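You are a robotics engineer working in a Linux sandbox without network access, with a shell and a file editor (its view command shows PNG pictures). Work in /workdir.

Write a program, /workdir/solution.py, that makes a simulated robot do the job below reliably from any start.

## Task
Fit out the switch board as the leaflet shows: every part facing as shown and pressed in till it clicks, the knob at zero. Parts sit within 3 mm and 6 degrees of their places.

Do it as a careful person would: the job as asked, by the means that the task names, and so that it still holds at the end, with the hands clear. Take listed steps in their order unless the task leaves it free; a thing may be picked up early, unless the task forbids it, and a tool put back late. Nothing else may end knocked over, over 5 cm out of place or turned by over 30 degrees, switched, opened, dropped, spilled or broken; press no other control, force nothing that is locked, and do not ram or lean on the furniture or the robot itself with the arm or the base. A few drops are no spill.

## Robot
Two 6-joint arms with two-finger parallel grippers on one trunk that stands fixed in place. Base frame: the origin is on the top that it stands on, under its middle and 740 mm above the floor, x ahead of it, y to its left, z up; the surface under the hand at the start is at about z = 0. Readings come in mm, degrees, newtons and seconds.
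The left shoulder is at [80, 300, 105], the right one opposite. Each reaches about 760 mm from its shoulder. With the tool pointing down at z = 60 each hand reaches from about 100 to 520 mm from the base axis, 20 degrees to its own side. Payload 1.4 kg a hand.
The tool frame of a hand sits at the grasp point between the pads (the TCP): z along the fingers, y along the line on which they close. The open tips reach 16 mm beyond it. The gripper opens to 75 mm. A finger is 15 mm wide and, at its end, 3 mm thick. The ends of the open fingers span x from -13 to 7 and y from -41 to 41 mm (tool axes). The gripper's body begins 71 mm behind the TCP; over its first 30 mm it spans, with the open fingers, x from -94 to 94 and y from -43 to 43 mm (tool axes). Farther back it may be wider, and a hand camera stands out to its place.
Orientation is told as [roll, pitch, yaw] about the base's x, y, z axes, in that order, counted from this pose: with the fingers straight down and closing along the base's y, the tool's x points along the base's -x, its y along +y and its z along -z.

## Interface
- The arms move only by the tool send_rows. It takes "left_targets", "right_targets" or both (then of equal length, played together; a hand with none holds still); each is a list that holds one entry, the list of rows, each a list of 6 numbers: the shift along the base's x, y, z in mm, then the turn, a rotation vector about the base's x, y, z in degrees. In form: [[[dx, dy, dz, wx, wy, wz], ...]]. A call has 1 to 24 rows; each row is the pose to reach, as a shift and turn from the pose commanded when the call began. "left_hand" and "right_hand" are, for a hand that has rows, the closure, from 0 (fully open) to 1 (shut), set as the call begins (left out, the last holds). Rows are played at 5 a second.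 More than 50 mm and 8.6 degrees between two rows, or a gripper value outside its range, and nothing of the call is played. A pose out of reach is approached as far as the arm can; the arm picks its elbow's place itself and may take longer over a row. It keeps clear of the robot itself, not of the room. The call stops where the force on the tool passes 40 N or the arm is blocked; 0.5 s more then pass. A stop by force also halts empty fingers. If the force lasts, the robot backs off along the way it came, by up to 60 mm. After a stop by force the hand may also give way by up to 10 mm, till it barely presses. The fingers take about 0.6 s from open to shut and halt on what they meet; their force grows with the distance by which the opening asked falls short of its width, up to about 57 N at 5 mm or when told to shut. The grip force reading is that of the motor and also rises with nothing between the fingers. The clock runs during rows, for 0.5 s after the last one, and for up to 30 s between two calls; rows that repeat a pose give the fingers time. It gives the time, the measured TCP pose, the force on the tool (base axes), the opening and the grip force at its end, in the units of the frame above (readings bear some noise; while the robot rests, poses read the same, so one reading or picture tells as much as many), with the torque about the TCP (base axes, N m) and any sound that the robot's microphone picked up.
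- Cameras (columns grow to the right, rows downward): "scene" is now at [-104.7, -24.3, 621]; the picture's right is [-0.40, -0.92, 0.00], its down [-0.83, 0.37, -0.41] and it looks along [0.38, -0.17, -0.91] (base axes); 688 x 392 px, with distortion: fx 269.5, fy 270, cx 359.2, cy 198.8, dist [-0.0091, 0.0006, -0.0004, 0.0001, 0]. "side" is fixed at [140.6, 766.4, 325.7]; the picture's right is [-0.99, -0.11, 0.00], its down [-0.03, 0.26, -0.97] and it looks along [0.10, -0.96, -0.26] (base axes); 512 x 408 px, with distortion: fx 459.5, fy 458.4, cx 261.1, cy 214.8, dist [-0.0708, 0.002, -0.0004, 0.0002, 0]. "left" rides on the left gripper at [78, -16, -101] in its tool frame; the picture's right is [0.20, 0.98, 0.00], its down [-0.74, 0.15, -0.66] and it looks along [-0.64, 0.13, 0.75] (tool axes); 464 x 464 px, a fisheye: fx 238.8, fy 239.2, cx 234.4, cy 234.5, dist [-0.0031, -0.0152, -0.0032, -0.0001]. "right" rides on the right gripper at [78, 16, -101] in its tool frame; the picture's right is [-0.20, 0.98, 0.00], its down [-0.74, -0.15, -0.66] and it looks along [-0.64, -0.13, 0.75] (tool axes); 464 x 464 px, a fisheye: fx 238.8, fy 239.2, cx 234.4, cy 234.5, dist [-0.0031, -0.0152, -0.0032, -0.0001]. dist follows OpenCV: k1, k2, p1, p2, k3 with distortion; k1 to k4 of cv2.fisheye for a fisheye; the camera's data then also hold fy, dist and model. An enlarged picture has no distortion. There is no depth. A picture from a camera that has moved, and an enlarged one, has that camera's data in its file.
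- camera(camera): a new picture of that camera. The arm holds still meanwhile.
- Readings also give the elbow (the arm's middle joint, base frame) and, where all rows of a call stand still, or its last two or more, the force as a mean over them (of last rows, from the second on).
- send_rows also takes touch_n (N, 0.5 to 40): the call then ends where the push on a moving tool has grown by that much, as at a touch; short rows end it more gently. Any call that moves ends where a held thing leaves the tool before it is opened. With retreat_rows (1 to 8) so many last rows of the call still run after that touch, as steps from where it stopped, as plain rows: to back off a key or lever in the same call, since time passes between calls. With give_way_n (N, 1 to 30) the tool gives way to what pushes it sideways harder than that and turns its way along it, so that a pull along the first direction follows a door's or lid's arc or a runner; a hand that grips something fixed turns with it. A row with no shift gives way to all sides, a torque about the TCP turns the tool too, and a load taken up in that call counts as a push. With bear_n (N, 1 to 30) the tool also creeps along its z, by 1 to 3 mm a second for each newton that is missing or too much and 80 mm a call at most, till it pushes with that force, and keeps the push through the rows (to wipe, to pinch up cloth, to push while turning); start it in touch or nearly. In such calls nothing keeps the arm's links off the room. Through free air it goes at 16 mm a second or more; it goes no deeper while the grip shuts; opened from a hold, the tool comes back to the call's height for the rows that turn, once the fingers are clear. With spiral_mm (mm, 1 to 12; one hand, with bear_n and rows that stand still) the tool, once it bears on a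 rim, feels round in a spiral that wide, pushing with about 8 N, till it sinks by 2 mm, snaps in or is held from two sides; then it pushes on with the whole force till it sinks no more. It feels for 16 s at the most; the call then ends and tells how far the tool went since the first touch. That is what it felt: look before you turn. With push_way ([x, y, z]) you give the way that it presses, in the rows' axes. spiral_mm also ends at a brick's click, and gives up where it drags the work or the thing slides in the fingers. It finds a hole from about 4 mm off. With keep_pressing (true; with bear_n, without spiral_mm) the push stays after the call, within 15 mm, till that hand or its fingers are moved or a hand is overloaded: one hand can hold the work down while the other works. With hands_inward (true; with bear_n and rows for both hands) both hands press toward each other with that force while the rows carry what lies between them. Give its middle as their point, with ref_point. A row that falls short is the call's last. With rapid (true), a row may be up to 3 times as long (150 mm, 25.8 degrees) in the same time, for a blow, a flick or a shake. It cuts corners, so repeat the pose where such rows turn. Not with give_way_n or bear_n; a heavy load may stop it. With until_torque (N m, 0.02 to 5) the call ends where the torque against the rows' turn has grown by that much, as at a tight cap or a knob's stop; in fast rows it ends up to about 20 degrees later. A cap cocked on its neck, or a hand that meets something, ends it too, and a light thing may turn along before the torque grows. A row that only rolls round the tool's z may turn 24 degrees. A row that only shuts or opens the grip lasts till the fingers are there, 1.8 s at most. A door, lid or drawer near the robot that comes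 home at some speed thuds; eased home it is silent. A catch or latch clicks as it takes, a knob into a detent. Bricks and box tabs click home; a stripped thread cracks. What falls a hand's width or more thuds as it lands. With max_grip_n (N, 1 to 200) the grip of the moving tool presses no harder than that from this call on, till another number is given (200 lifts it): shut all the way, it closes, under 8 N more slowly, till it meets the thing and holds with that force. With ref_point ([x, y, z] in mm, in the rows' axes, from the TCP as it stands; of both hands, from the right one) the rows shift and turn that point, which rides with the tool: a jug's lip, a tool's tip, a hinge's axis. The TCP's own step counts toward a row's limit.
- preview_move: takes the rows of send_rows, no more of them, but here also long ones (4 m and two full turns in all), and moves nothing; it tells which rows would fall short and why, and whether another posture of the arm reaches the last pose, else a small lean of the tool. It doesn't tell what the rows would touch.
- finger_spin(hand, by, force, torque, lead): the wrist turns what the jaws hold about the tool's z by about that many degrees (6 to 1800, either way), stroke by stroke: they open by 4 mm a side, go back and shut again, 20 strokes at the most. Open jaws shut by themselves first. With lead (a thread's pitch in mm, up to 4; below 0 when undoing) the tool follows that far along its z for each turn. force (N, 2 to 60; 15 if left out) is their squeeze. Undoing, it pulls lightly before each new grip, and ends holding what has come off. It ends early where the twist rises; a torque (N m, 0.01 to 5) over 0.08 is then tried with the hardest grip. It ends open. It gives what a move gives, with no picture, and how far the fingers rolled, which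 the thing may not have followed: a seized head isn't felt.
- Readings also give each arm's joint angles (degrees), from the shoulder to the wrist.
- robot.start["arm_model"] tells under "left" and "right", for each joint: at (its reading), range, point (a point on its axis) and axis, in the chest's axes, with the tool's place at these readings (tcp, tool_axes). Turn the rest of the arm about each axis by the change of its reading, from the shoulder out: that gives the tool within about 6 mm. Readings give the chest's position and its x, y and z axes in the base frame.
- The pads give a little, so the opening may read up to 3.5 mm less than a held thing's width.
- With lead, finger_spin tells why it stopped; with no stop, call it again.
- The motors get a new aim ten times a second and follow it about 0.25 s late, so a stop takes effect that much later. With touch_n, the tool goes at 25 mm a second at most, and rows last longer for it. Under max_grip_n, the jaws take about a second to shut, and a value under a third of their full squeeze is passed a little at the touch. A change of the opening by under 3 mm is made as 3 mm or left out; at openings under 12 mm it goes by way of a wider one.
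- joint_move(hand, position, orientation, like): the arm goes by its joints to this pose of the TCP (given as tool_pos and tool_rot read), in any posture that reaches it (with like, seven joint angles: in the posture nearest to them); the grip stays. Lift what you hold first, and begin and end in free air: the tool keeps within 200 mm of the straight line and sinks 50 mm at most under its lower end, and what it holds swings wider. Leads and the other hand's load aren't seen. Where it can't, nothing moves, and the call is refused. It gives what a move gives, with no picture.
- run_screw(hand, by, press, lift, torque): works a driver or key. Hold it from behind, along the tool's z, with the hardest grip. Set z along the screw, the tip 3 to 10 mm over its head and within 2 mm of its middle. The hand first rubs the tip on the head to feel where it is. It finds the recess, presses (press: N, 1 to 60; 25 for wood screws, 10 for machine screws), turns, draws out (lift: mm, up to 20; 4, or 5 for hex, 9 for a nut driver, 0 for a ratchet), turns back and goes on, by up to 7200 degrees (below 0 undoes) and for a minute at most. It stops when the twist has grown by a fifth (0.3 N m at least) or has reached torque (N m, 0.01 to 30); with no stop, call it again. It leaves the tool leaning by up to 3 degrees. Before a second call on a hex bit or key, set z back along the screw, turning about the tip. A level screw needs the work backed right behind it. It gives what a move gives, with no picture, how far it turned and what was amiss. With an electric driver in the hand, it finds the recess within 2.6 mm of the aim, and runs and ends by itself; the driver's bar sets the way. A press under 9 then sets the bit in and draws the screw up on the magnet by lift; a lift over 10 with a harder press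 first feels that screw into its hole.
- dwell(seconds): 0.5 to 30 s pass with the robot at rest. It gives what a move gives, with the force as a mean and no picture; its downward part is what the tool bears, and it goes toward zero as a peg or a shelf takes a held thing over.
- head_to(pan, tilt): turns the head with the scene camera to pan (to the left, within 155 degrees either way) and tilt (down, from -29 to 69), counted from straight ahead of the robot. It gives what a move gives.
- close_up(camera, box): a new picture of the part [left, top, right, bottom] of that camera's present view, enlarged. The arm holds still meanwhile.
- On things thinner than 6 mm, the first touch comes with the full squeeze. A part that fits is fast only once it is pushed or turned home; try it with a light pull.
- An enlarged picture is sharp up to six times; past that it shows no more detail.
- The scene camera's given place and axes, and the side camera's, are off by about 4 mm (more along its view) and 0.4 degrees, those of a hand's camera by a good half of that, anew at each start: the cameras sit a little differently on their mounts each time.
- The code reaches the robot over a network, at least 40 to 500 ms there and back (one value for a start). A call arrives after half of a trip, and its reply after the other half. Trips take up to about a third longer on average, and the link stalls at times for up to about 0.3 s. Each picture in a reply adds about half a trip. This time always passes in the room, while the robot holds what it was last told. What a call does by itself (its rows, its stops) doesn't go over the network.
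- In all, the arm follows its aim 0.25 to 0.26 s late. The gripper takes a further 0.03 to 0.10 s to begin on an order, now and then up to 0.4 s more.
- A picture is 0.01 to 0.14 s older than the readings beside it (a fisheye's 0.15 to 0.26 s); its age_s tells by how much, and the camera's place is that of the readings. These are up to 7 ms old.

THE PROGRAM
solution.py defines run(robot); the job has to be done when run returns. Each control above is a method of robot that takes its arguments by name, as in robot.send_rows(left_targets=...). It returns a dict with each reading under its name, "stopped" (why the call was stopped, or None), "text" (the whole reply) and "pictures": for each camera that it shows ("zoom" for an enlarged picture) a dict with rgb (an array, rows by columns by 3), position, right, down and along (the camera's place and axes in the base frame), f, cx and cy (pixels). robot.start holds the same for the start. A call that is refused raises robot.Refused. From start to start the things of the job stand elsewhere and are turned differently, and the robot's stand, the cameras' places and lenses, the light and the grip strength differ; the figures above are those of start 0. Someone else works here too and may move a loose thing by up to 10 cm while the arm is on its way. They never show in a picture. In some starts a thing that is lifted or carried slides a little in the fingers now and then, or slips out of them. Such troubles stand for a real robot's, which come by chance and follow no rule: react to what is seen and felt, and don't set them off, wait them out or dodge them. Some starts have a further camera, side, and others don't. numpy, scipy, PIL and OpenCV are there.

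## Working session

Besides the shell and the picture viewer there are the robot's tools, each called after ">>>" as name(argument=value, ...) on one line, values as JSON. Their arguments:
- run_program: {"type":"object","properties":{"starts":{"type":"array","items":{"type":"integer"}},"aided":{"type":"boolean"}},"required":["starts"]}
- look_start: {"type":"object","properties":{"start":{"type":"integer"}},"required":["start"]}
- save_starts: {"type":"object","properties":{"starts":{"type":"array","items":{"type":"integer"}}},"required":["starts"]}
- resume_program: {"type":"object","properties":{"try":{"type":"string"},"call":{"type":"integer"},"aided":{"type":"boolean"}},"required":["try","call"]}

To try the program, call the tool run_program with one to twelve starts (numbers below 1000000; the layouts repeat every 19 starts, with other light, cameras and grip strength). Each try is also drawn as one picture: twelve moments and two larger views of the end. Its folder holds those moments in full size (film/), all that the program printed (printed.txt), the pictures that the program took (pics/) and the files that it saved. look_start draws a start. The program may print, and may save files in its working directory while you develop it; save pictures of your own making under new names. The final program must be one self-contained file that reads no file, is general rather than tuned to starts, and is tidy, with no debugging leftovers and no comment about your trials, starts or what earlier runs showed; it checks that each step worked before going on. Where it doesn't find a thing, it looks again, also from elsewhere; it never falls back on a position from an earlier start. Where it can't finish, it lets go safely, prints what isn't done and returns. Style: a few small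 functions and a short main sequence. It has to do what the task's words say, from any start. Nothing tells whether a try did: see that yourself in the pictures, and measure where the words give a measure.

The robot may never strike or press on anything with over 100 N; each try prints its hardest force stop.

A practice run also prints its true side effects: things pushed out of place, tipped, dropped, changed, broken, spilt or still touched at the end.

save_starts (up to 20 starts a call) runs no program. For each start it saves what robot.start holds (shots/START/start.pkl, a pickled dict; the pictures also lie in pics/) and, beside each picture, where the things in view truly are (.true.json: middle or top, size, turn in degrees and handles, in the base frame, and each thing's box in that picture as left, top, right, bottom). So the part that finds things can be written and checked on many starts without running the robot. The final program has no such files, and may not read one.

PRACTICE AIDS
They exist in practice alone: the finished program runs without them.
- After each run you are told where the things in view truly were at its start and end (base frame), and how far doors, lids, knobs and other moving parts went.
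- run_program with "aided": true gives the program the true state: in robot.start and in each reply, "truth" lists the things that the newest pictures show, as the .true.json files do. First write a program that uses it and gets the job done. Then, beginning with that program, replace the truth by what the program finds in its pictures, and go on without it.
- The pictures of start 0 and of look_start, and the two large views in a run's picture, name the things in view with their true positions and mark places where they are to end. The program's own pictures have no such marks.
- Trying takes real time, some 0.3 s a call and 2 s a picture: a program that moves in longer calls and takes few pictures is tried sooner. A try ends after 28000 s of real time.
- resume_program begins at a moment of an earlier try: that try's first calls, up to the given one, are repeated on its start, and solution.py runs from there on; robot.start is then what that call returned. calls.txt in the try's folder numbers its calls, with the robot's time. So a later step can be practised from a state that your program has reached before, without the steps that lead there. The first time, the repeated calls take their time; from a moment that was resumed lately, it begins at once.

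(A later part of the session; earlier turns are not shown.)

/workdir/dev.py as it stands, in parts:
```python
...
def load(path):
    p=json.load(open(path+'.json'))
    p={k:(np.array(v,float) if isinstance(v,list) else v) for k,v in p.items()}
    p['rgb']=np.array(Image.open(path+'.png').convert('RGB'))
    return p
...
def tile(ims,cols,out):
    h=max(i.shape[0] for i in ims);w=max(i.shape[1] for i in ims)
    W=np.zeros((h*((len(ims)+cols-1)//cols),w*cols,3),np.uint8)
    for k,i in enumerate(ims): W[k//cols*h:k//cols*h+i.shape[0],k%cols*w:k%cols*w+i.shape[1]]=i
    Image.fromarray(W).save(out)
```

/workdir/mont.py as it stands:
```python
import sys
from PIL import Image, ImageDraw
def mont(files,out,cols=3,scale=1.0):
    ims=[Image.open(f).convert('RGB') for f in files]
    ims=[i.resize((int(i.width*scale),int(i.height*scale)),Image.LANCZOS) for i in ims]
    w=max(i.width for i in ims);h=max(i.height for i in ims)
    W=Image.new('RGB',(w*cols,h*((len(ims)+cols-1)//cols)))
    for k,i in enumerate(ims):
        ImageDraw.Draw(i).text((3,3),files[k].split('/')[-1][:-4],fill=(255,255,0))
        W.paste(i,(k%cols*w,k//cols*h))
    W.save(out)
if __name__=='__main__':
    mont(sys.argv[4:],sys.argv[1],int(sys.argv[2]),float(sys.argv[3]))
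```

```bash
cd /workdir; d=$(ls -d runs/* | tail -1); cat $d/printed.txt | head -24; python3 mont.py pics/m1.png 3 1 $(ls $d/pics/*zoom.png)
```

```text
look 0.61 [ 2.24  9.15  0.34  0.7   0.2  -0.76]
home [-0.03 -0.55 -0.04  0.25  0.03 -0.23] [ 0.53  1.1   0.73 -0.72  1.03  0.68]
home [-2.11 -0.72  0.56 -0.05 -0.07 -0.03] [ 0.77  0.63  1.13 -0.74  1.02  0.89]
home [ 2.07  0.74  0.45 -0.25 -0.17  0.37] [ 0.41  0.83  0.78 -0.83  0.84  0.91]
home [-0.36 -0.87 -0.34  0.15  0.03 -0.34] [ 0.66  0.84  0.86 -0.85  0.97  0.82]
home [ 0.27  0.51 -0.35  0.05  0.33 -0.05] [ 0.52  1.16  0.58 -0.55  0.9   0.64]
home [ 0.52  2.04  0.84 -0.15  0.03  0.36] [ 0.05  1.15  0.38 -0.36  0.74  0.53]
look 0.6 [-0.33  1.14  0.8  -0.11  0.03  0.22]
dither [ 0.11 -0.53  2.43 -0.34 -0.4  -0.23] [-0.02 -0.45 -0.07  0.04 -0.21 -0.23]
dither [0.01 0.27 0.23 0.05 0.1  0.05] [-0.04  0.09 -0.15  0.18  0.02  0.01]
dither [ 0.81 -0.33  0.43  0.05 -0.1   0.16] [ 0.05  0.14 -0.24  0.02  0.1   0.21]
dither [-0.79  0.77 -1.27  0.05  0.1   0.05] [-0.08 -0.09  0.39 -0.19  0.01 -0.03]
look 0.79 [ 0.31  4.57 -0.84  1.37 -0.09 -0.12]
home [-1.69 -3.12 -2.9  -0.01 -0.06 -0.04] [ 0.52  1.26  0.9  -1.16  0.95  0.94]
home [ 0.42  0.38  0.64 -0.09  0.11  0.06] [ 0.39  1.28  0.73 -1.    0.79  0.93]
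home [-0.57  0.79 -0.94  0.2  -0.14 -0.09] [ 0.46  1.08  1.2  -1.2   1.    0.81]
home [ 0.28 -0.69  2.13 -0.49 -0.05  0.06] [ 0.38  0.87  1.17 -1.37  0.71  0.92]
home [ 0.57  0.42 -1.43  0.22  0.12  0.06] [ 0.32  1.11  1.06 -1.26  0.78  0.89]
home [-2.13 -0.4   0.2   0.22  0.11 -0.24] [ 0.57  1.08  1.   -0.93  0.85  0.87]
look 0.8 [ 0.08  1.77 -0.59  0.08  0.02 -0.09]
dither [ 0.51 -1.99  7.31 -0.87 -0.5  -0.21] [ 0.02 -0.42 -0.76  0.24 -0.31 -0.08]
dither [-0.19  0.01  1.81 -0.27 -0.06 -0.15] [-0.05 -0.23 -0.    0.03 -0.21 -0.14]
dither [ 0.41 -0.19 -1.79  0.23  0.1   0.05] [ 0.02  0.32 -0.14  0.05  0.11  0.03]
dither [ 0.61  1.11 -4.79  0.33  0.28  0.25] [-0.13  0.22  0.65 -0.47  0.08  0.1 ]
```

View /workdir/pics/m1.png

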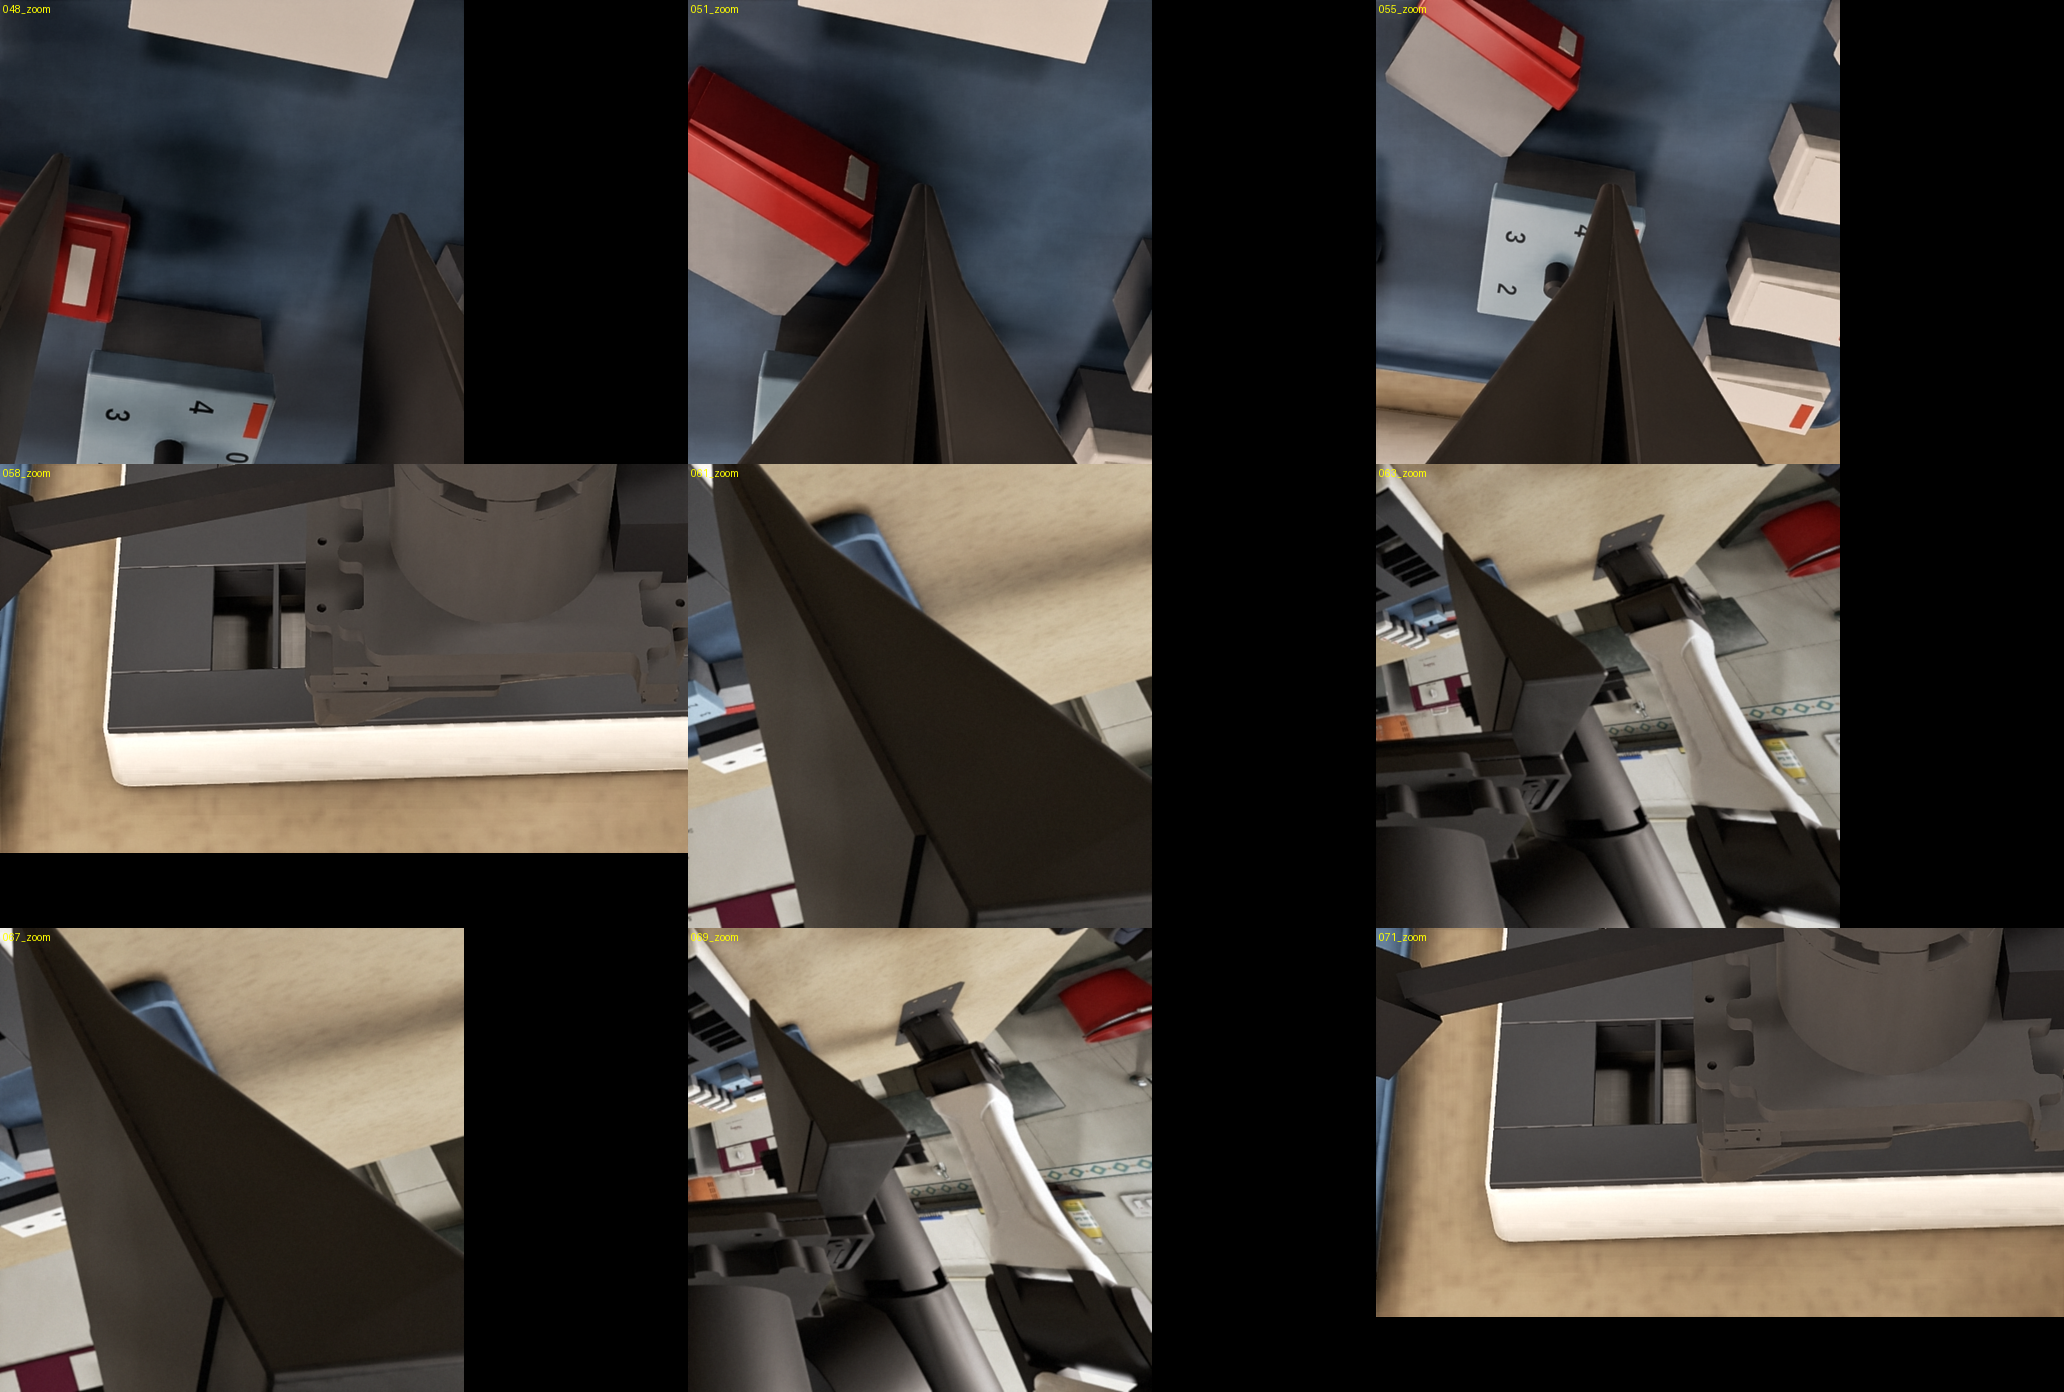

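```bash
cd /workdir; d=runs/008_start7; ls $d/pics/*.png | xargs -n1 basename | tr '\n' ' '; sed -n 28,42p $d/calls.txt;  python3 mont.py pics/m1.png 4 1 $(ls $d/pics/*left.png | sed -n 6,9p); python3 mont.py pics/m2.png 3 1 $(ls $d/film/*.png | sed -n 7,12p)
```

```text
000_left.png 000_right.png 000_scene.png 000_side.png 002_left.png 011_left.png 020_left.png 029_left.png 038_left.png 042_left.png 046_left.png 047_left.png 048_zoom.png 050_left.png 051_zoom.png 054_left.png 055_zoom.png 057_scene.png 058_zoom.png 060_right.png 061_zoom.png 062_right.png 063_zoom.png 066_right.png 067_zoom.png 068_right.png 069_zoom.png 070_scene.png 071_zoom.png 28 71.1 s camera
29 74.5 s send_rows
30 76.9 s send_rows
31 77.1 s camera
32 80.5 s send_rows
33 82.1 s send_rows
34 82.3 s camera
35 83.6 s camera
36 84.0 s close_up
37 86.0 s send_rows
38 86.3 s camera
39 86.6 s close_up
40 87.9 s send_rows
41 88.1 s camera
42 88.5 s close_up
```

View /workdir/pics/m1.png

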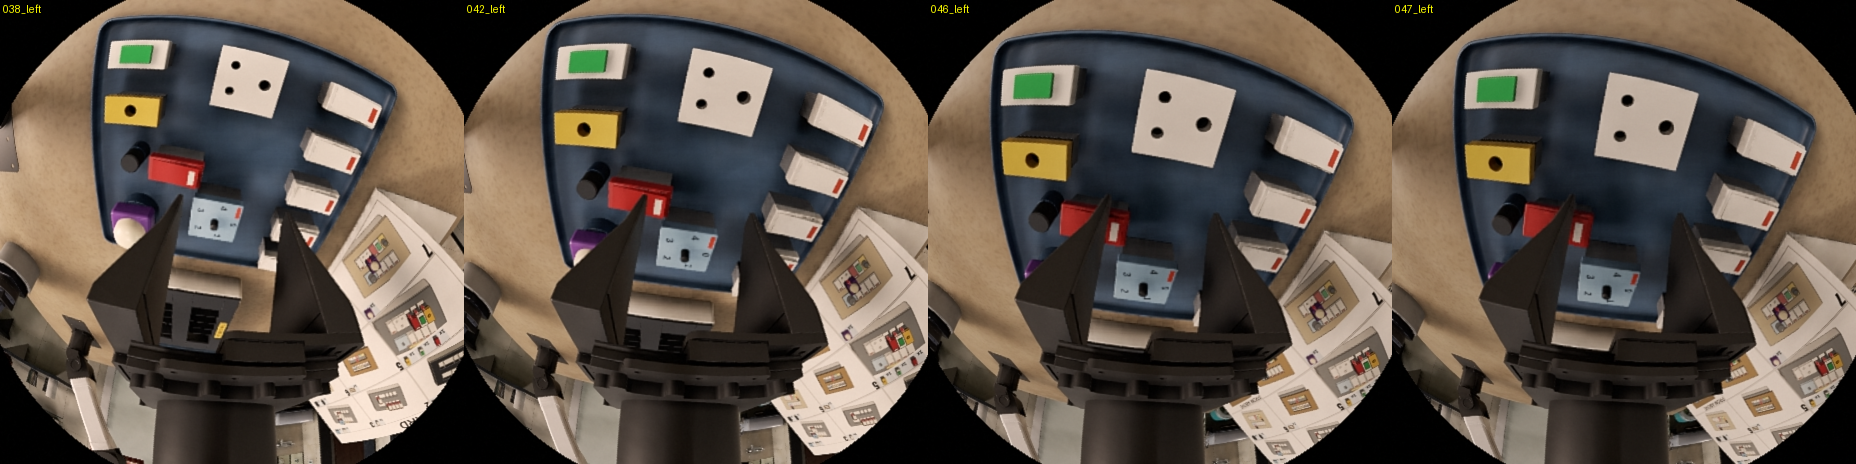

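View /workdir/pics/m2.png

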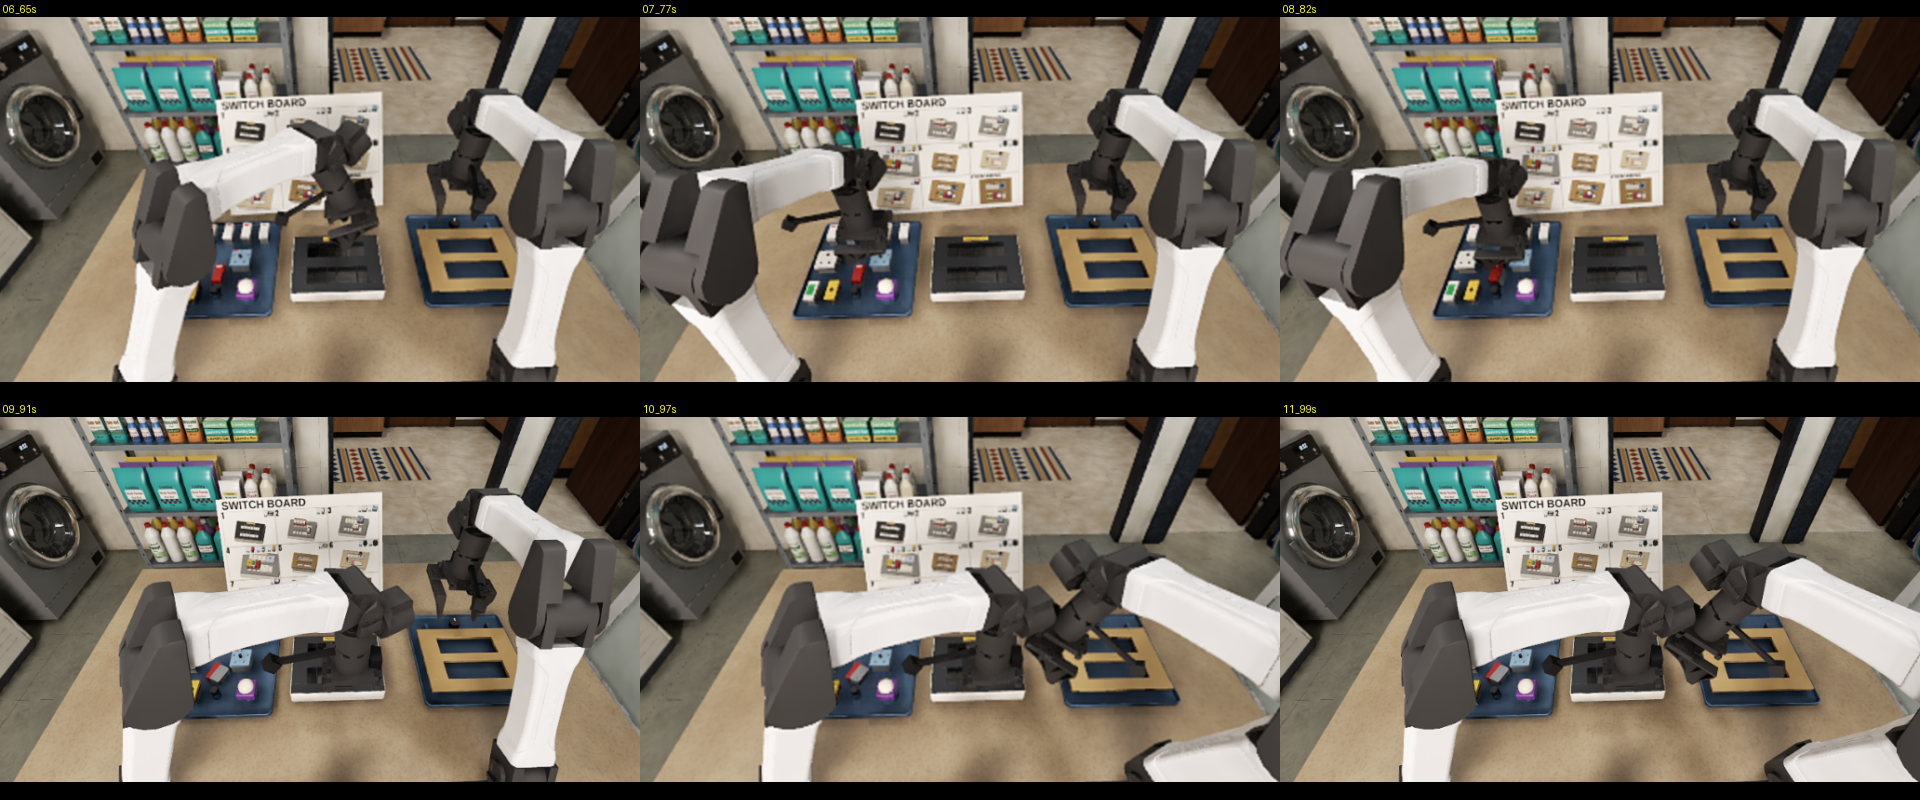

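```bash
cd /workdir
python3 - <<'EOF'
from dev import *
d='runs/008_start7/pics/'
a=[load(d+n)['rgb'] for n in ('000_left','002_left','011_left')]
b=cv2.resize(load(d+'055_zoom')['rgb'][:185,:232],None,fx=2.5,fy=2.5,interpolation=cv2.INTER_CUBIC)
c=cv2.resize(load(d+'051_zoom')['rgb'][150:335,:232],None,fx=2.5,fy=2.5,interpolation=cv2.INTER_CUBIC)
tile(a+[b,c],3,'pics/m1.png')
EOF
```

```text
(no output)
```

View /workdir/pics/m1.png

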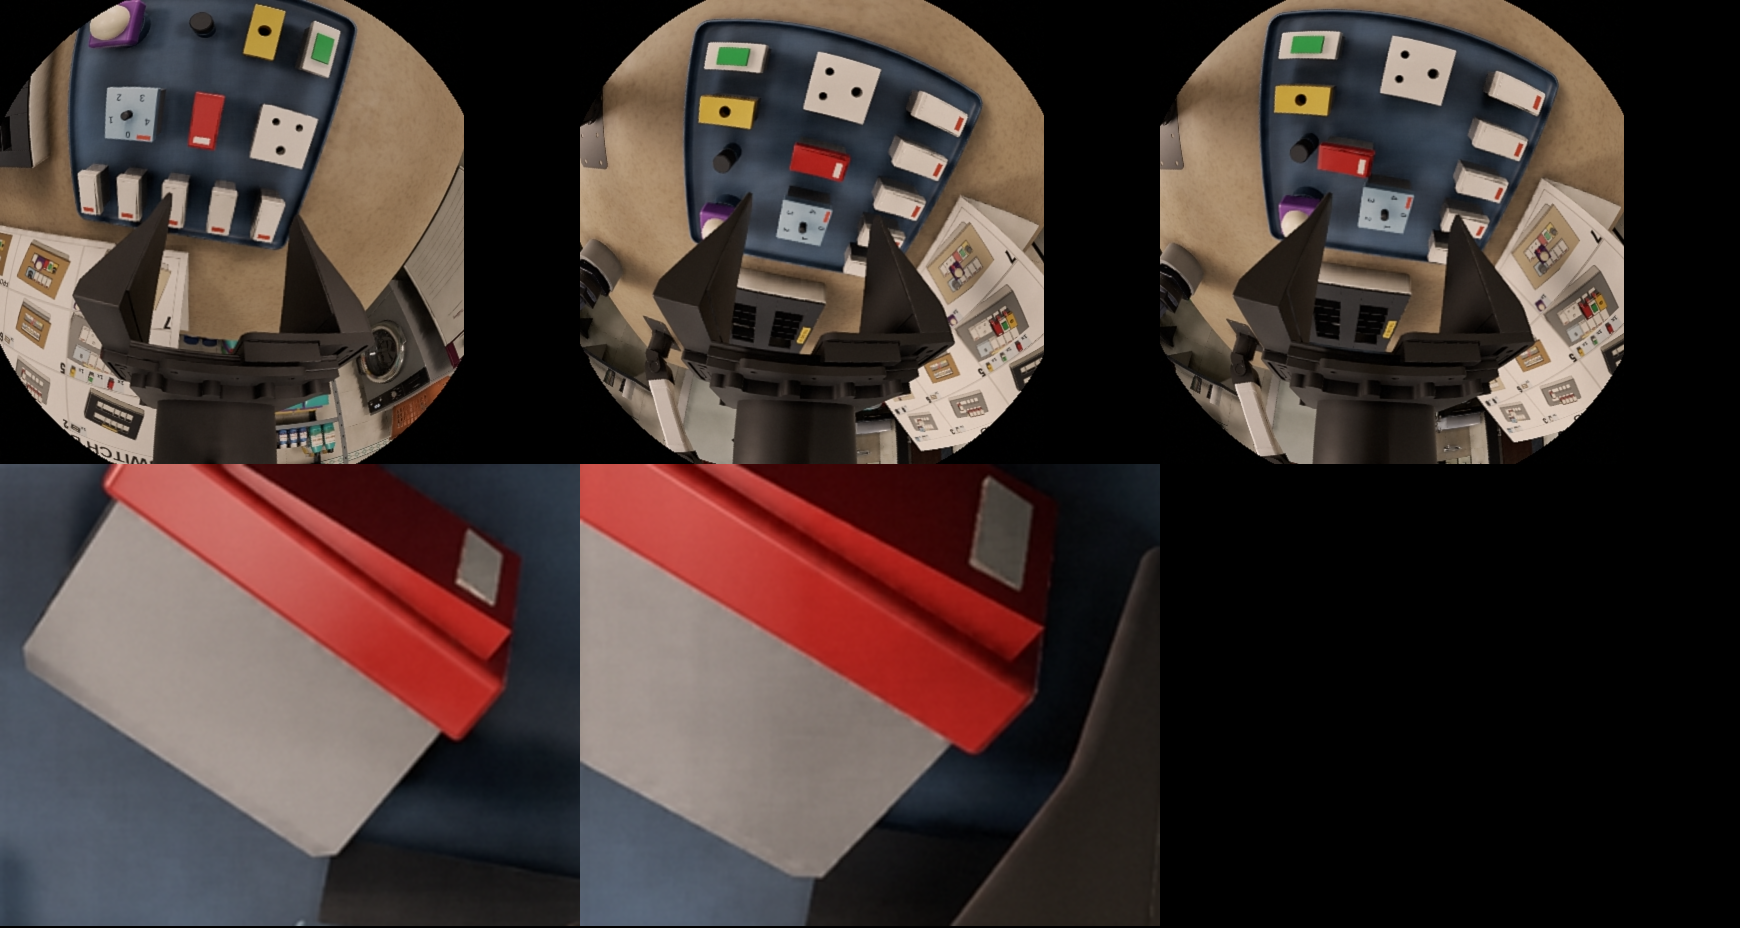

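```bash
cd /workdir && ls && cat build.sh && wc -l src/*.py && nproc && free -g
```

```text
__pycache__
ba.py
build.sh
core.py
dev.py
mont.py
pics
runs
shots
solution.py
src
start0
#!/bin/bash
# usage: build.sh [experiment.py]
cd /workdir; cat src/*.py > core.py; cat core.py $1 > solution.py; python3 -m py_compile solution.py
   57 src/10_geom.py
  110 src/20_models.py
  170 src/30_fit.py
   43 src/40_kin.py
   85 src/50_hand.py
  465 total
2
               total        used        free      shared  buff/cache   available
Mem:               3           0           3           0           0           3
Swap:              0           0           0
```

```bash
cd /workdir && cat src/10_geom.py src/20_models.py src/30_fit.py
```

```text
"""Fits out a modular switch board with two arms, guided by the head camera and the hand cameras."""
import cv2
import numpy as np
from scipy.spatial import ConvexHull
from scipy.spatial.transform import Rotation


# ---------------------------------------------------------------- poses

def pose(xyz=(0, 0, 0), yaw=0.0, pitch=0.0, roll=0.0):
    T = np.eye(4)
    T[:3, :3] = Rotation.from_euler("xyz", [roll, pitch, yaw], degrees=True).as_matrix()
    T[:3, 3] = xyz
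    return T


def shift(x=0.0, y=0.0, z=0.0):
    return pose((x, y, z))


def inv(T):
    return np.linalg.inv(T)


def carry(T, points):
    return np.asarray(points, float) @ T[:3, :3].T + T[:3, 3]


def moved(T, step):
    """T shifted (mm) and turned about its own origin (degrees), both along the outer frame's axes."""
    U = T.copy()
    U[:3, 3] += step[:3]
    U[:3, :3] = Rotation.from_rotvec(step[3:], degrees=True).as_matrix() @ T[:3, :3]
    return U


def step_to(T, U):
    """The step for which moved(T, step) is U."""
    return np.r_[U[:3, 3] - T[:3, 3], Rotation.from_matrix(U[:3, :3] @ T[:3, :3].T).as_rotvec(degrees=True)]


def yaw_of(T):
    return np.degrees(np.arctan2(T[1, 0], T[0, 0]))


def lean_of(T):
    return np.degrees(np.arccos(np.clip(T[2, 2], -1, 1)))


def unit(v):
    return v / np.maximum(np.linalg.norm(v, axis=-1, keepdims=True), 1e-9)


def norm(v):
    return float(np.linalg.norm(v))


# ---------------------------------------------------------------- shapes
# A thing's frame: x along the rows, y toward the board's upper edge, z out of its face, origin under its foot.
# A tint is the direction in RGB in which a piece differs from what surrounds it; ANY is any contrast.

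LIGHT, DARK, ANY = (0.4, 0.5, 0.77), (-0.58, -0.58, -0.58), (0, 0, 0)
REDDER, YELLOWER, GREENER = (0.85, -0.35, -0.4), (0.65, 0.5, -0.57), (-0.6, -0.3, -0.74)
BLUER, PURPLER, BLACKER = (0.1, 0.5, 0.86), (0.55, -0.55, 0.63), (-0.2, -0.55, -0.81)


def oblong(w, l, x=0.0, y=0.0):
    return np.array([[-w, -l], [w, -l], [w, l], [-w, l]]) / 2 + [x, y]


def disc(d, x=0.0, y=0.0, n=24):
    a = np.arange(n) * 2 * np.pi / n
    return np.c_[np.cos(a), np.sin(a)] * d / 2 + [x, y]


def stack(*layers):
    """The corners of a convex body, given as (outline, height) layers."""
    return np.vstack([np.c_[outline, np.full(len(outline), z)] for outline, z in layers])


def block(outline, z0, z1, bevel=0.0):
    inner = outline - bevel * (np.sign(outline - outline.mean(0)) if len(outline) == 4 else unit(outline - outline.mean(0)))
    return stack((outline, z0), (outline, z1 - bevel), (inner, z1))


class Shape:
    """Convex bodies and flat marks, kept as points along their edges and as half spaces that hide things."""

    def __init__(self, spacing=1.5):
        self.spacing, self.rows, self.bodies, self.corners = spacing, [], [], np.zeros((0, 3))

    def _edge(self, a, b, n1, n2, inside, tint):
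        length = norm(b - a)
        n = max(1, int(length / self.spacing))
        if length > 0.7:
            self.rows += [np.r_[a + (b - a) * (i + 0.5) / n, (b - a) / length, n1, n2, inside, tint] for i in range(n)]

    def body(self, corners, tint=None):
        hull = ConvexHull(corners)
        self.bodies.append((np.unique(hull.equations.round(5), axis=0), corners))
        self.corners = np.vstack([self.corners, corners])
        for i, j in ([] if tint is None else np.argwhere(hull.neighbors > np.arange(len(hull.neighbors))[:, None])):
            n1, n2 = hull.equations[i, :3], hull.equations[hull.neighbors[i, j], :3]
            if n1 @ n2 < 0.9999:
                self._edge(*corners[np.delete(hull.simplices[i], j)], n1, n2, corners.mean(0), tint)
        return self

    def mark(self, outline, z, tint, T=np.eye(4)):
        corners = carry(T, stack((outline, z)))
        for a, b in zip(corners, np.roll(corners, 1, 0)):
            self._edge(a, b, T[:3, 2], -T[:3, 2], corners.mean(0), tint)
        return self

    def done(self):
        self.rows = np.array(self.rows).reshape(-1, 6, 3)
        return self


G = dict(bw=19.5, bl=39.5, pw=21.6, pl=44.13, pz=24.21, bev=0.42, rw=18.76, rl=39.04, rz=35.59, ra=5.08, mw=12.24, ml=4.78, my=14.44, lw=13.2, ll=23.18, lz=36.2, fh=9.73, eh=8.04, ey=10.85, sh=6.2, sx=9.46, sy=-11.09, gx=-14.0, gy=18.82, gw=12.1, gl=3.79, sp=7.11, xw=200.0, xl=150.0, xz=35.5, sw=20.62, sl=40.78, pitch=22.5, row=34.0, ly=65.88, lbw=60.36, lbl=11.44, cw=136.5, cl=46.5, kd=27.0, kt=26.0, kz=5.0, kb=1.0, kmw=3.0, kml=9.0, kmy=8.0, fd=17.04, fz=13.89, fb=1.1, nw=40.0, nl=42.0, nz0=17.0, nz1=35.0, nb=2.0, nd=32.22, bw2=42.0, pw2=44.24)
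PITCH, ROW, BOX_TOP, SHOULDER, FACE = 22.5, 34.0, 38.0, 25.0, 33.0


def module(wide, tint):
    s = Shape().body(block(oblong(G['bw2'] if wide else G['bw'], G['bl']), 0, G['pz']), ANY)
    return s.body(block(oblong(G['pw2'] if wide else G['pw'], G['pl']), G['pz'], FACE, G['bev']), tint)


def rocker(tint, mark_tint):
    T = pose((0, 0, G['rz']), roll=G['ra'])
    s = module(False, tint).body(carry(T, block(oblong(G['rw'], G['rl']), -5, 0, 0.3)), tint)
    return s.mark(oblong(G['mw'], G['ml'], 0, G['my']), 0.1, mark_tint, T)


def make_shapes():
    box = Shape(2.5).body(block(oblong(G['xw'], G['xl']), G['xz'], BOX_TOP), DARK).body(block(oblong(203, 153), 0, 35))
    box.mark(oblong(G['lbw'], G['lbl'], 0, G['ly']), BOX_TOP, YELLOWER)
    for x, y, wide in [(-2.5, 1, 0), (-1.5, 1, 0), (-.5, 1, 0), (.5, 1, 0), (2, 1, 1), (-2.5, -1, 0), (-1.5, -1, 0), (-.5, -1, 0), (1, -1, 1), (2.5, -1, 0)]:
        box.mark(oblong(G['sw'] + wide * G['pitch'], G['sl'], x * G['pitch'], y * G['row']), BOX_TOP, ANY)
    socket = module(True, LIGHT).mark(disc(G['eh'], 0, G['ey']), FACE, DARK)
    for x in (-1, 1):
        socket.mark(disc(G['sh'], x * G['sx'], G['sy']), FACE, DARK)
    regulator = module(True, BLUER).mark(oblong(G['gw'], G['gl'], G['gx'], G['gy']), FACE, REDDER)
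    regulator.body(block(disc(G['sp'], n=12), FACE, 43, 0.5), DARK)
    dome = [(disc(G['nd'] * np.cos(a)), 51 - G['nd'] / 2 * (1 - np.sin(a))) for a in np.radians(np.arange(0, 90, 10))]
    lamp = Shape().body(block(oblong(G['nw'], G['nl']), G['nz0'], G['nz1'], G['nb']), PURPLER).body(stack(*dome), LIGHT)
    knob = Shape().body(block(disc(G['kd']), 0, G['kz']), ANY).body(block(disc(G['kt']), G['kz'], 17, G['kb']), ANY)
    knob.mark(oblong(G['kmw'], G['kml'], 0, G['kmy']), 17, LIGHT)
    shapes = dict(
        box=box, switch=rocker(LIGHT, (0, -0.7, -0.7)), geyser=rocker(REDDER, (0, 0.7, 0.7)), socket=socket, regulator=regulator,
        pilot=module(False, LIGHT).body(block(oblong(G['lw'], G['ll']), FACE, G['lz'], 0.5), GREENER),
        fuse=module(False, YELLOWER).mark(disc(G['fh']), FACE, DARK), lamp=lamp, knob=knob,
        carrier=Shape().body(block(disc(G['fd']), G['fz'], 30, G['fb']), ANY))
    return {kind: shape.done() for kind, shape in shapes.items()}


SHAPES = make_shapes()


class Thing:
    def __init__(self, kind, T):
        self.kind, self.T, self.match, self.seen = kind, T, 0.0, 0

    @property
    def shape(self):
        return SHAPES[self.kind]


# ---------------------------------------------------------------- pictures and edge fitting

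class View:
    """A picture with its camera; T is the camera's pose in the world and is refined by fit()."""

    def __init__(self, picture):
        self.data, self.rgb = picture, np.asarray(picture["rgb"])
        self.smooth = cv2.GaussianBlur(self.rgb.astype(np.float32), (0, 0), 0.7)
        self.T = np.eye(4)
        self.T[:3, :3] = Rotation.from_matrix(np.array([picture[k] for k in ("right", "down", "along")]).T).as_matrix()
        self.T[:3, 3] = picture["position"]
        self.fisheye = picture.get("model") == "fisheye"

    def project(self, points):
        d, (x, y, z) = self.data, np.moveaxis(carry(inv(self.T), points), -1, 0)
        if self.fisheye:
            r = np.hypot(x, y) + 1e-9
            a = np.minimum(np.arctan2(r, z), 1.35)
            scale = a * np.polyval(list(d["dist"])[::-1] + [1], a * a) / r
            x, y = x * scale, y * scale
        else:
            k1, k2, p1, p2, _ = d.get("dist", np.zeros(5))
            x, y = x / np.maximum(z, 1), y / np.maximum(z, 1)
            r2 = np.minimum(x * x + y * y, 4)
            scale = 1 + k1 * r2 + k2 * r2 * r2
            x, y = x * scale + 2 * p1 * x * y + p2 * (r2 + 2 * x * x), y * scale + 2 * p2 * x * y + p1 * (r2 + 2 * y * y)
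        return np.stack([d["cx"] + d["f"] * x, d["cy"] + d.get("fy", d["f"]) * y], -1)

    def holds(self, uv, margin=4):
        h, w = self.rgb.shape[:2]
        ok = (uv[..., 0] > margin) & (uv[..., 0] < w - margin) & (uv[..., 1] > margin) & (uv[..., 1] < h - margin)
        return ok & (np.linalg.norm(uv - [self.data["cx"], self.data["cy"]], axis=-1) < 0.52 * w if self.fisheye else True)

    def colours(self, uv, image=None):
        flat = uv.reshape(len(uv), -1, 2).astype(np.float32)
        found = cv2.remap(self.smooth if image is None else image, flat, None, cv2.INTER_LINEAR, borderMode=cv2.BORDER_REPLICATE)
        return found.reshape(uv.shape[:-1] + (-1,))


def hidden(points, eye, things):
    """Which points lie behind a body of one of the things, seen from eye."""
    out = np.zeros(len(points), bool)
    for thing in things:
        p, e = carry(inv(thing.T), points), carry(inv(thing.T), eye)
        rays = unit(p - e)
        for planes, corners in thing.shape.bodies:
            centre = corners.mean(0)
            near = np.flatnonzero(~out & (np.linalg.norm(np.cross(rays, centre - e), axis=1) < np.linalg.norm(corners - centre, axis=1).max()))
            height, slope = p[near] @ planes[:, :3].T + planes[:, 3] + 0.15, (e - p[near]) @ planes[:, :3].T
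            t = -height / np.where(np.abs(slope) < 1e-9, 1e-9, slope)
            enter, leave = np.where(slope < 0, t, 0).max(1, initial=0), np.where(slope >= 0, t, 1).min(1, initial=1)
            out[near] = enter < leave
    return out


def outline(view, thing, others):
    """The rows of a thing's shape that lie on a visible outline."""
    rows, eye = thing.shape.rows, carry(inv(thing.T), view.T[:3, 3])
    ray = eye - rows[:, 0]
    rows = rows[(np.sum(ray * rows[:, 2], 1) > 0) != (np.sum(ray * rows[:, 3], 1) > 0)]
    rows = rows[view.holds(view.project(carry(thing.T, rows[:, 0])))]
    return rows[~hidden(carry(thing.T, rows[:, 0]), view.T[:3, 3], [thing] + [o for o in others if o is not thing])]


def trace(view, T, rows):
    """World points, their pixels, the inward normals there, and pixels along the normal per mm of world shift."""
    points = carry(T, rows[:, 0])
    uv = view.project(points)
    slopes = np.stack([view.project(points + 0.1 * axis) - uv for axis in np.eye(3)], -1) * 10
    along = unit(np.einsum("nij,nj->ni", slopes, rows[:, 1] @ T[:3, :3].T))
    normal = along[:, ::-1] * [1, -1]
    normal *= np.where(np.einsum("ni,nij,nj->n", normal, slopes, carry(T, rows[:, 4]) - points) < 0, -1, 1)[:, None]
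    return points, uv, normal, np.einsum("ni,nij->nj", normal, slopes)


def contrast(change, tint):
    """How much a colour change across an edge looks like that edge."""
    signed = np.sum(change * tint, -1)
    return np.where(np.any(tint != 0, -1), np.maximum(signed, 0), 0.8 * np.linalg.norm(change, axis=-1))


def find_edges(view, uv, normal, tint, reach):
    """For each point, the offset along its normal to the likeliest edge within reach, and that edge's weight."""
    s = np.arange(-reach - 1.5, reach + 1.6, 0.5)
    line = uv[:, None] + s[None, :, None] * normal[:, None]
    along = (normal[:, ::-1] * [1, -1])[:, None]
    profile = sum(view.colours(line + k * along) for k in (-1.3, 0, 1.3)) / 3
    strength = contrast(profile[:, 4:] - profile[:, :-4], tint[:, None])
    relative = strength / (profile[:, 2:-2].mean(-1) + 25)
    peak = (strength[:, 1:-1] >= strength[:, :-2]) & (strength[:, 1:-1] > strength[:, 2:])
    worth = peak * relative[:, 1:-1] ** 2 / (relative[:, 1:-1] ** 2 + 0.12 ** 2)
    best, n = np.argmax(worth * np.exp(-0.5 * (s[3:-3] / (0.7 * reach)) ** 2), 1), np.arange(len(uv))
    a, b, c = strength[n, best], strength[n, best + 1], strength[n, best + 2]
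    return s[3:-3][best] + 0.25 * np.clip((a - c) / np.minimum(a - 2 * b + c, -1e-6), -1, 1), worth[n, best]


def fit(view, slack, free, others=(), reaches=(5, 4, 3, 2, 1.5, 1.5), anchors=None):
    """Refines the camera's pose and those of the free things so that their outlines lie on the picture's edges.

    slack is how far the camera may be off and free maps each thing to its own: 6 numbers in mm and degrees."""
    things = list(free)
    everything = things + [o for o in others if o not in free]
    start = [view.T.copy()] + [(anchors or {}).get(t, t.T).copy() for t in things]
    prior = 1 / np.concatenate([slack] + [free[t] for t in things]) ** 2
    for turn, reach in enumerate(reaches):
        if turn % 2 == 0:
            rows = [outline(view, t, everything) for t in things]
        blocks, found = [], []
        for k, t in enumerate(things):
            t.seen, t.match = len(rows[k]), 0.0
            if t.seen:
                points, uv, normal, slope = trace(view, t.T, rows[k])
                offset, weight = find_edges(view, uv, normal, rows[k][:, 5], reach)
                J = np.zeros((len(uv), len(prior)))
                J[:, :6] = -np.c_[slope, np.radians(np.cross(points - view.T[:3, 3], slope))]
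                J[:, 6 * k + 6:6 * k + 12] = np.c_[slope, np.radians(np.cross(points - t.T[:3, 3], slope))]
                blocks.append(J)
                found.append(np.c_[offset, weight])
                t.match = float(np.mean(weight * np.exp(-0.5 * (offset / 1.0) ** 2)))
        if not blocks:
            return
        J, (offset, weight) = np.vstack(blocks), np.vstack(found).T
        back = np.concatenate([step_to(now, was) for now, was in zip([view.T] + [t.T for t in things], start)])
        step = np.zeros(len(prior))
        for scale in np.array([0.8, 0.5, 0.35, 0.3]) * reach:
            w = weight / (1 + ((offset - J @ step) / scale) ** 2) ** 2 / (0.4 * reach) ** 2
            step = np.linalg.solve(J.T @ (J * w[:, None]) + np.diag(prior), J.T @ (w * offset) + prior * back)
        view.T = moved(view.T, step[:6])
        for k, t in enumerate(things):
            t.T = moved(t.T, step[6 * k + 6:6 * k + 12])


def best_shifts(view, things, others, radius, count=3):
    """The picture shifts within radius (pixels) that bring the things' outlines best onto edges."""
    parts = [(t, outline(view, t, others)) for t in things]
    parts = [(*trace(view, t.T, rows)[1:3], rows[:, 5]) for t, rows in parts if len(rows)]
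    if not parts:
        return []
    uv, normal, tint = (np.vstack(p) for p in zip(*parts))
    uv, normal, tint = (p[::1 + len(p) // 400] for p in (uv, normal, tint))
    pace = max(1.5, radius / 16)
    soft = cv2.GaussianBlur(view.smooth, (0, 0), 0.8 * pace)
    soft = np.log(soft + 25)
    grid = np.stack(np.meshgrid(*[np.arange(-radius, radius + 0.1, pace)] * 2), -1)
    spots = uv[:, None] + grid.reshape(1, -1, 2)
    change = view.colours(spots + pace * normal[:, None], soft) - view.colours(spots - pace * normal[:, None], soft)
    strength = contrast(change, tint[:, None])
    score = (strength / (strength + 0.3)).mean(0).reshape(grid.shape[:2]).astype(np.float32)
    peaks = np.argwhere(score >= cv2.dilate(score, np.ones((5, 5))))
    return [grid[i, j] for i, j in sorted(peaks, key=lambda p: -score[p[0], p[1]])[:count]]


def total_match(things):
    return sum(t.match * t.seen for t in things) / max(sum(t.seen for t in things), 1)


FIXED = np.full(6, 1e-3)


def locate_camera(view, things, others, slack, radius):
    """Finds the camera's pose from things whose places are known; returns how well they match."""
    start, best = view.T.copy(), (-1.0, view.T.copy())
    for du, dv in best_shifts(view, things, others, radius):
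        view.T = moved(start, np.r_[0, 0, 0, start[:3, :2] @ np.degrees([dv, -du]) / view.data["f"]])
        fit(view, slack, {t: FIXED for t in things}, others, (8, 6, 5, 4, 3, 2))
        best = max(best, (total_match(things), view.T.copy()), key=lambda b: b[0])
    view.T = best[1]
    return best[0]
```

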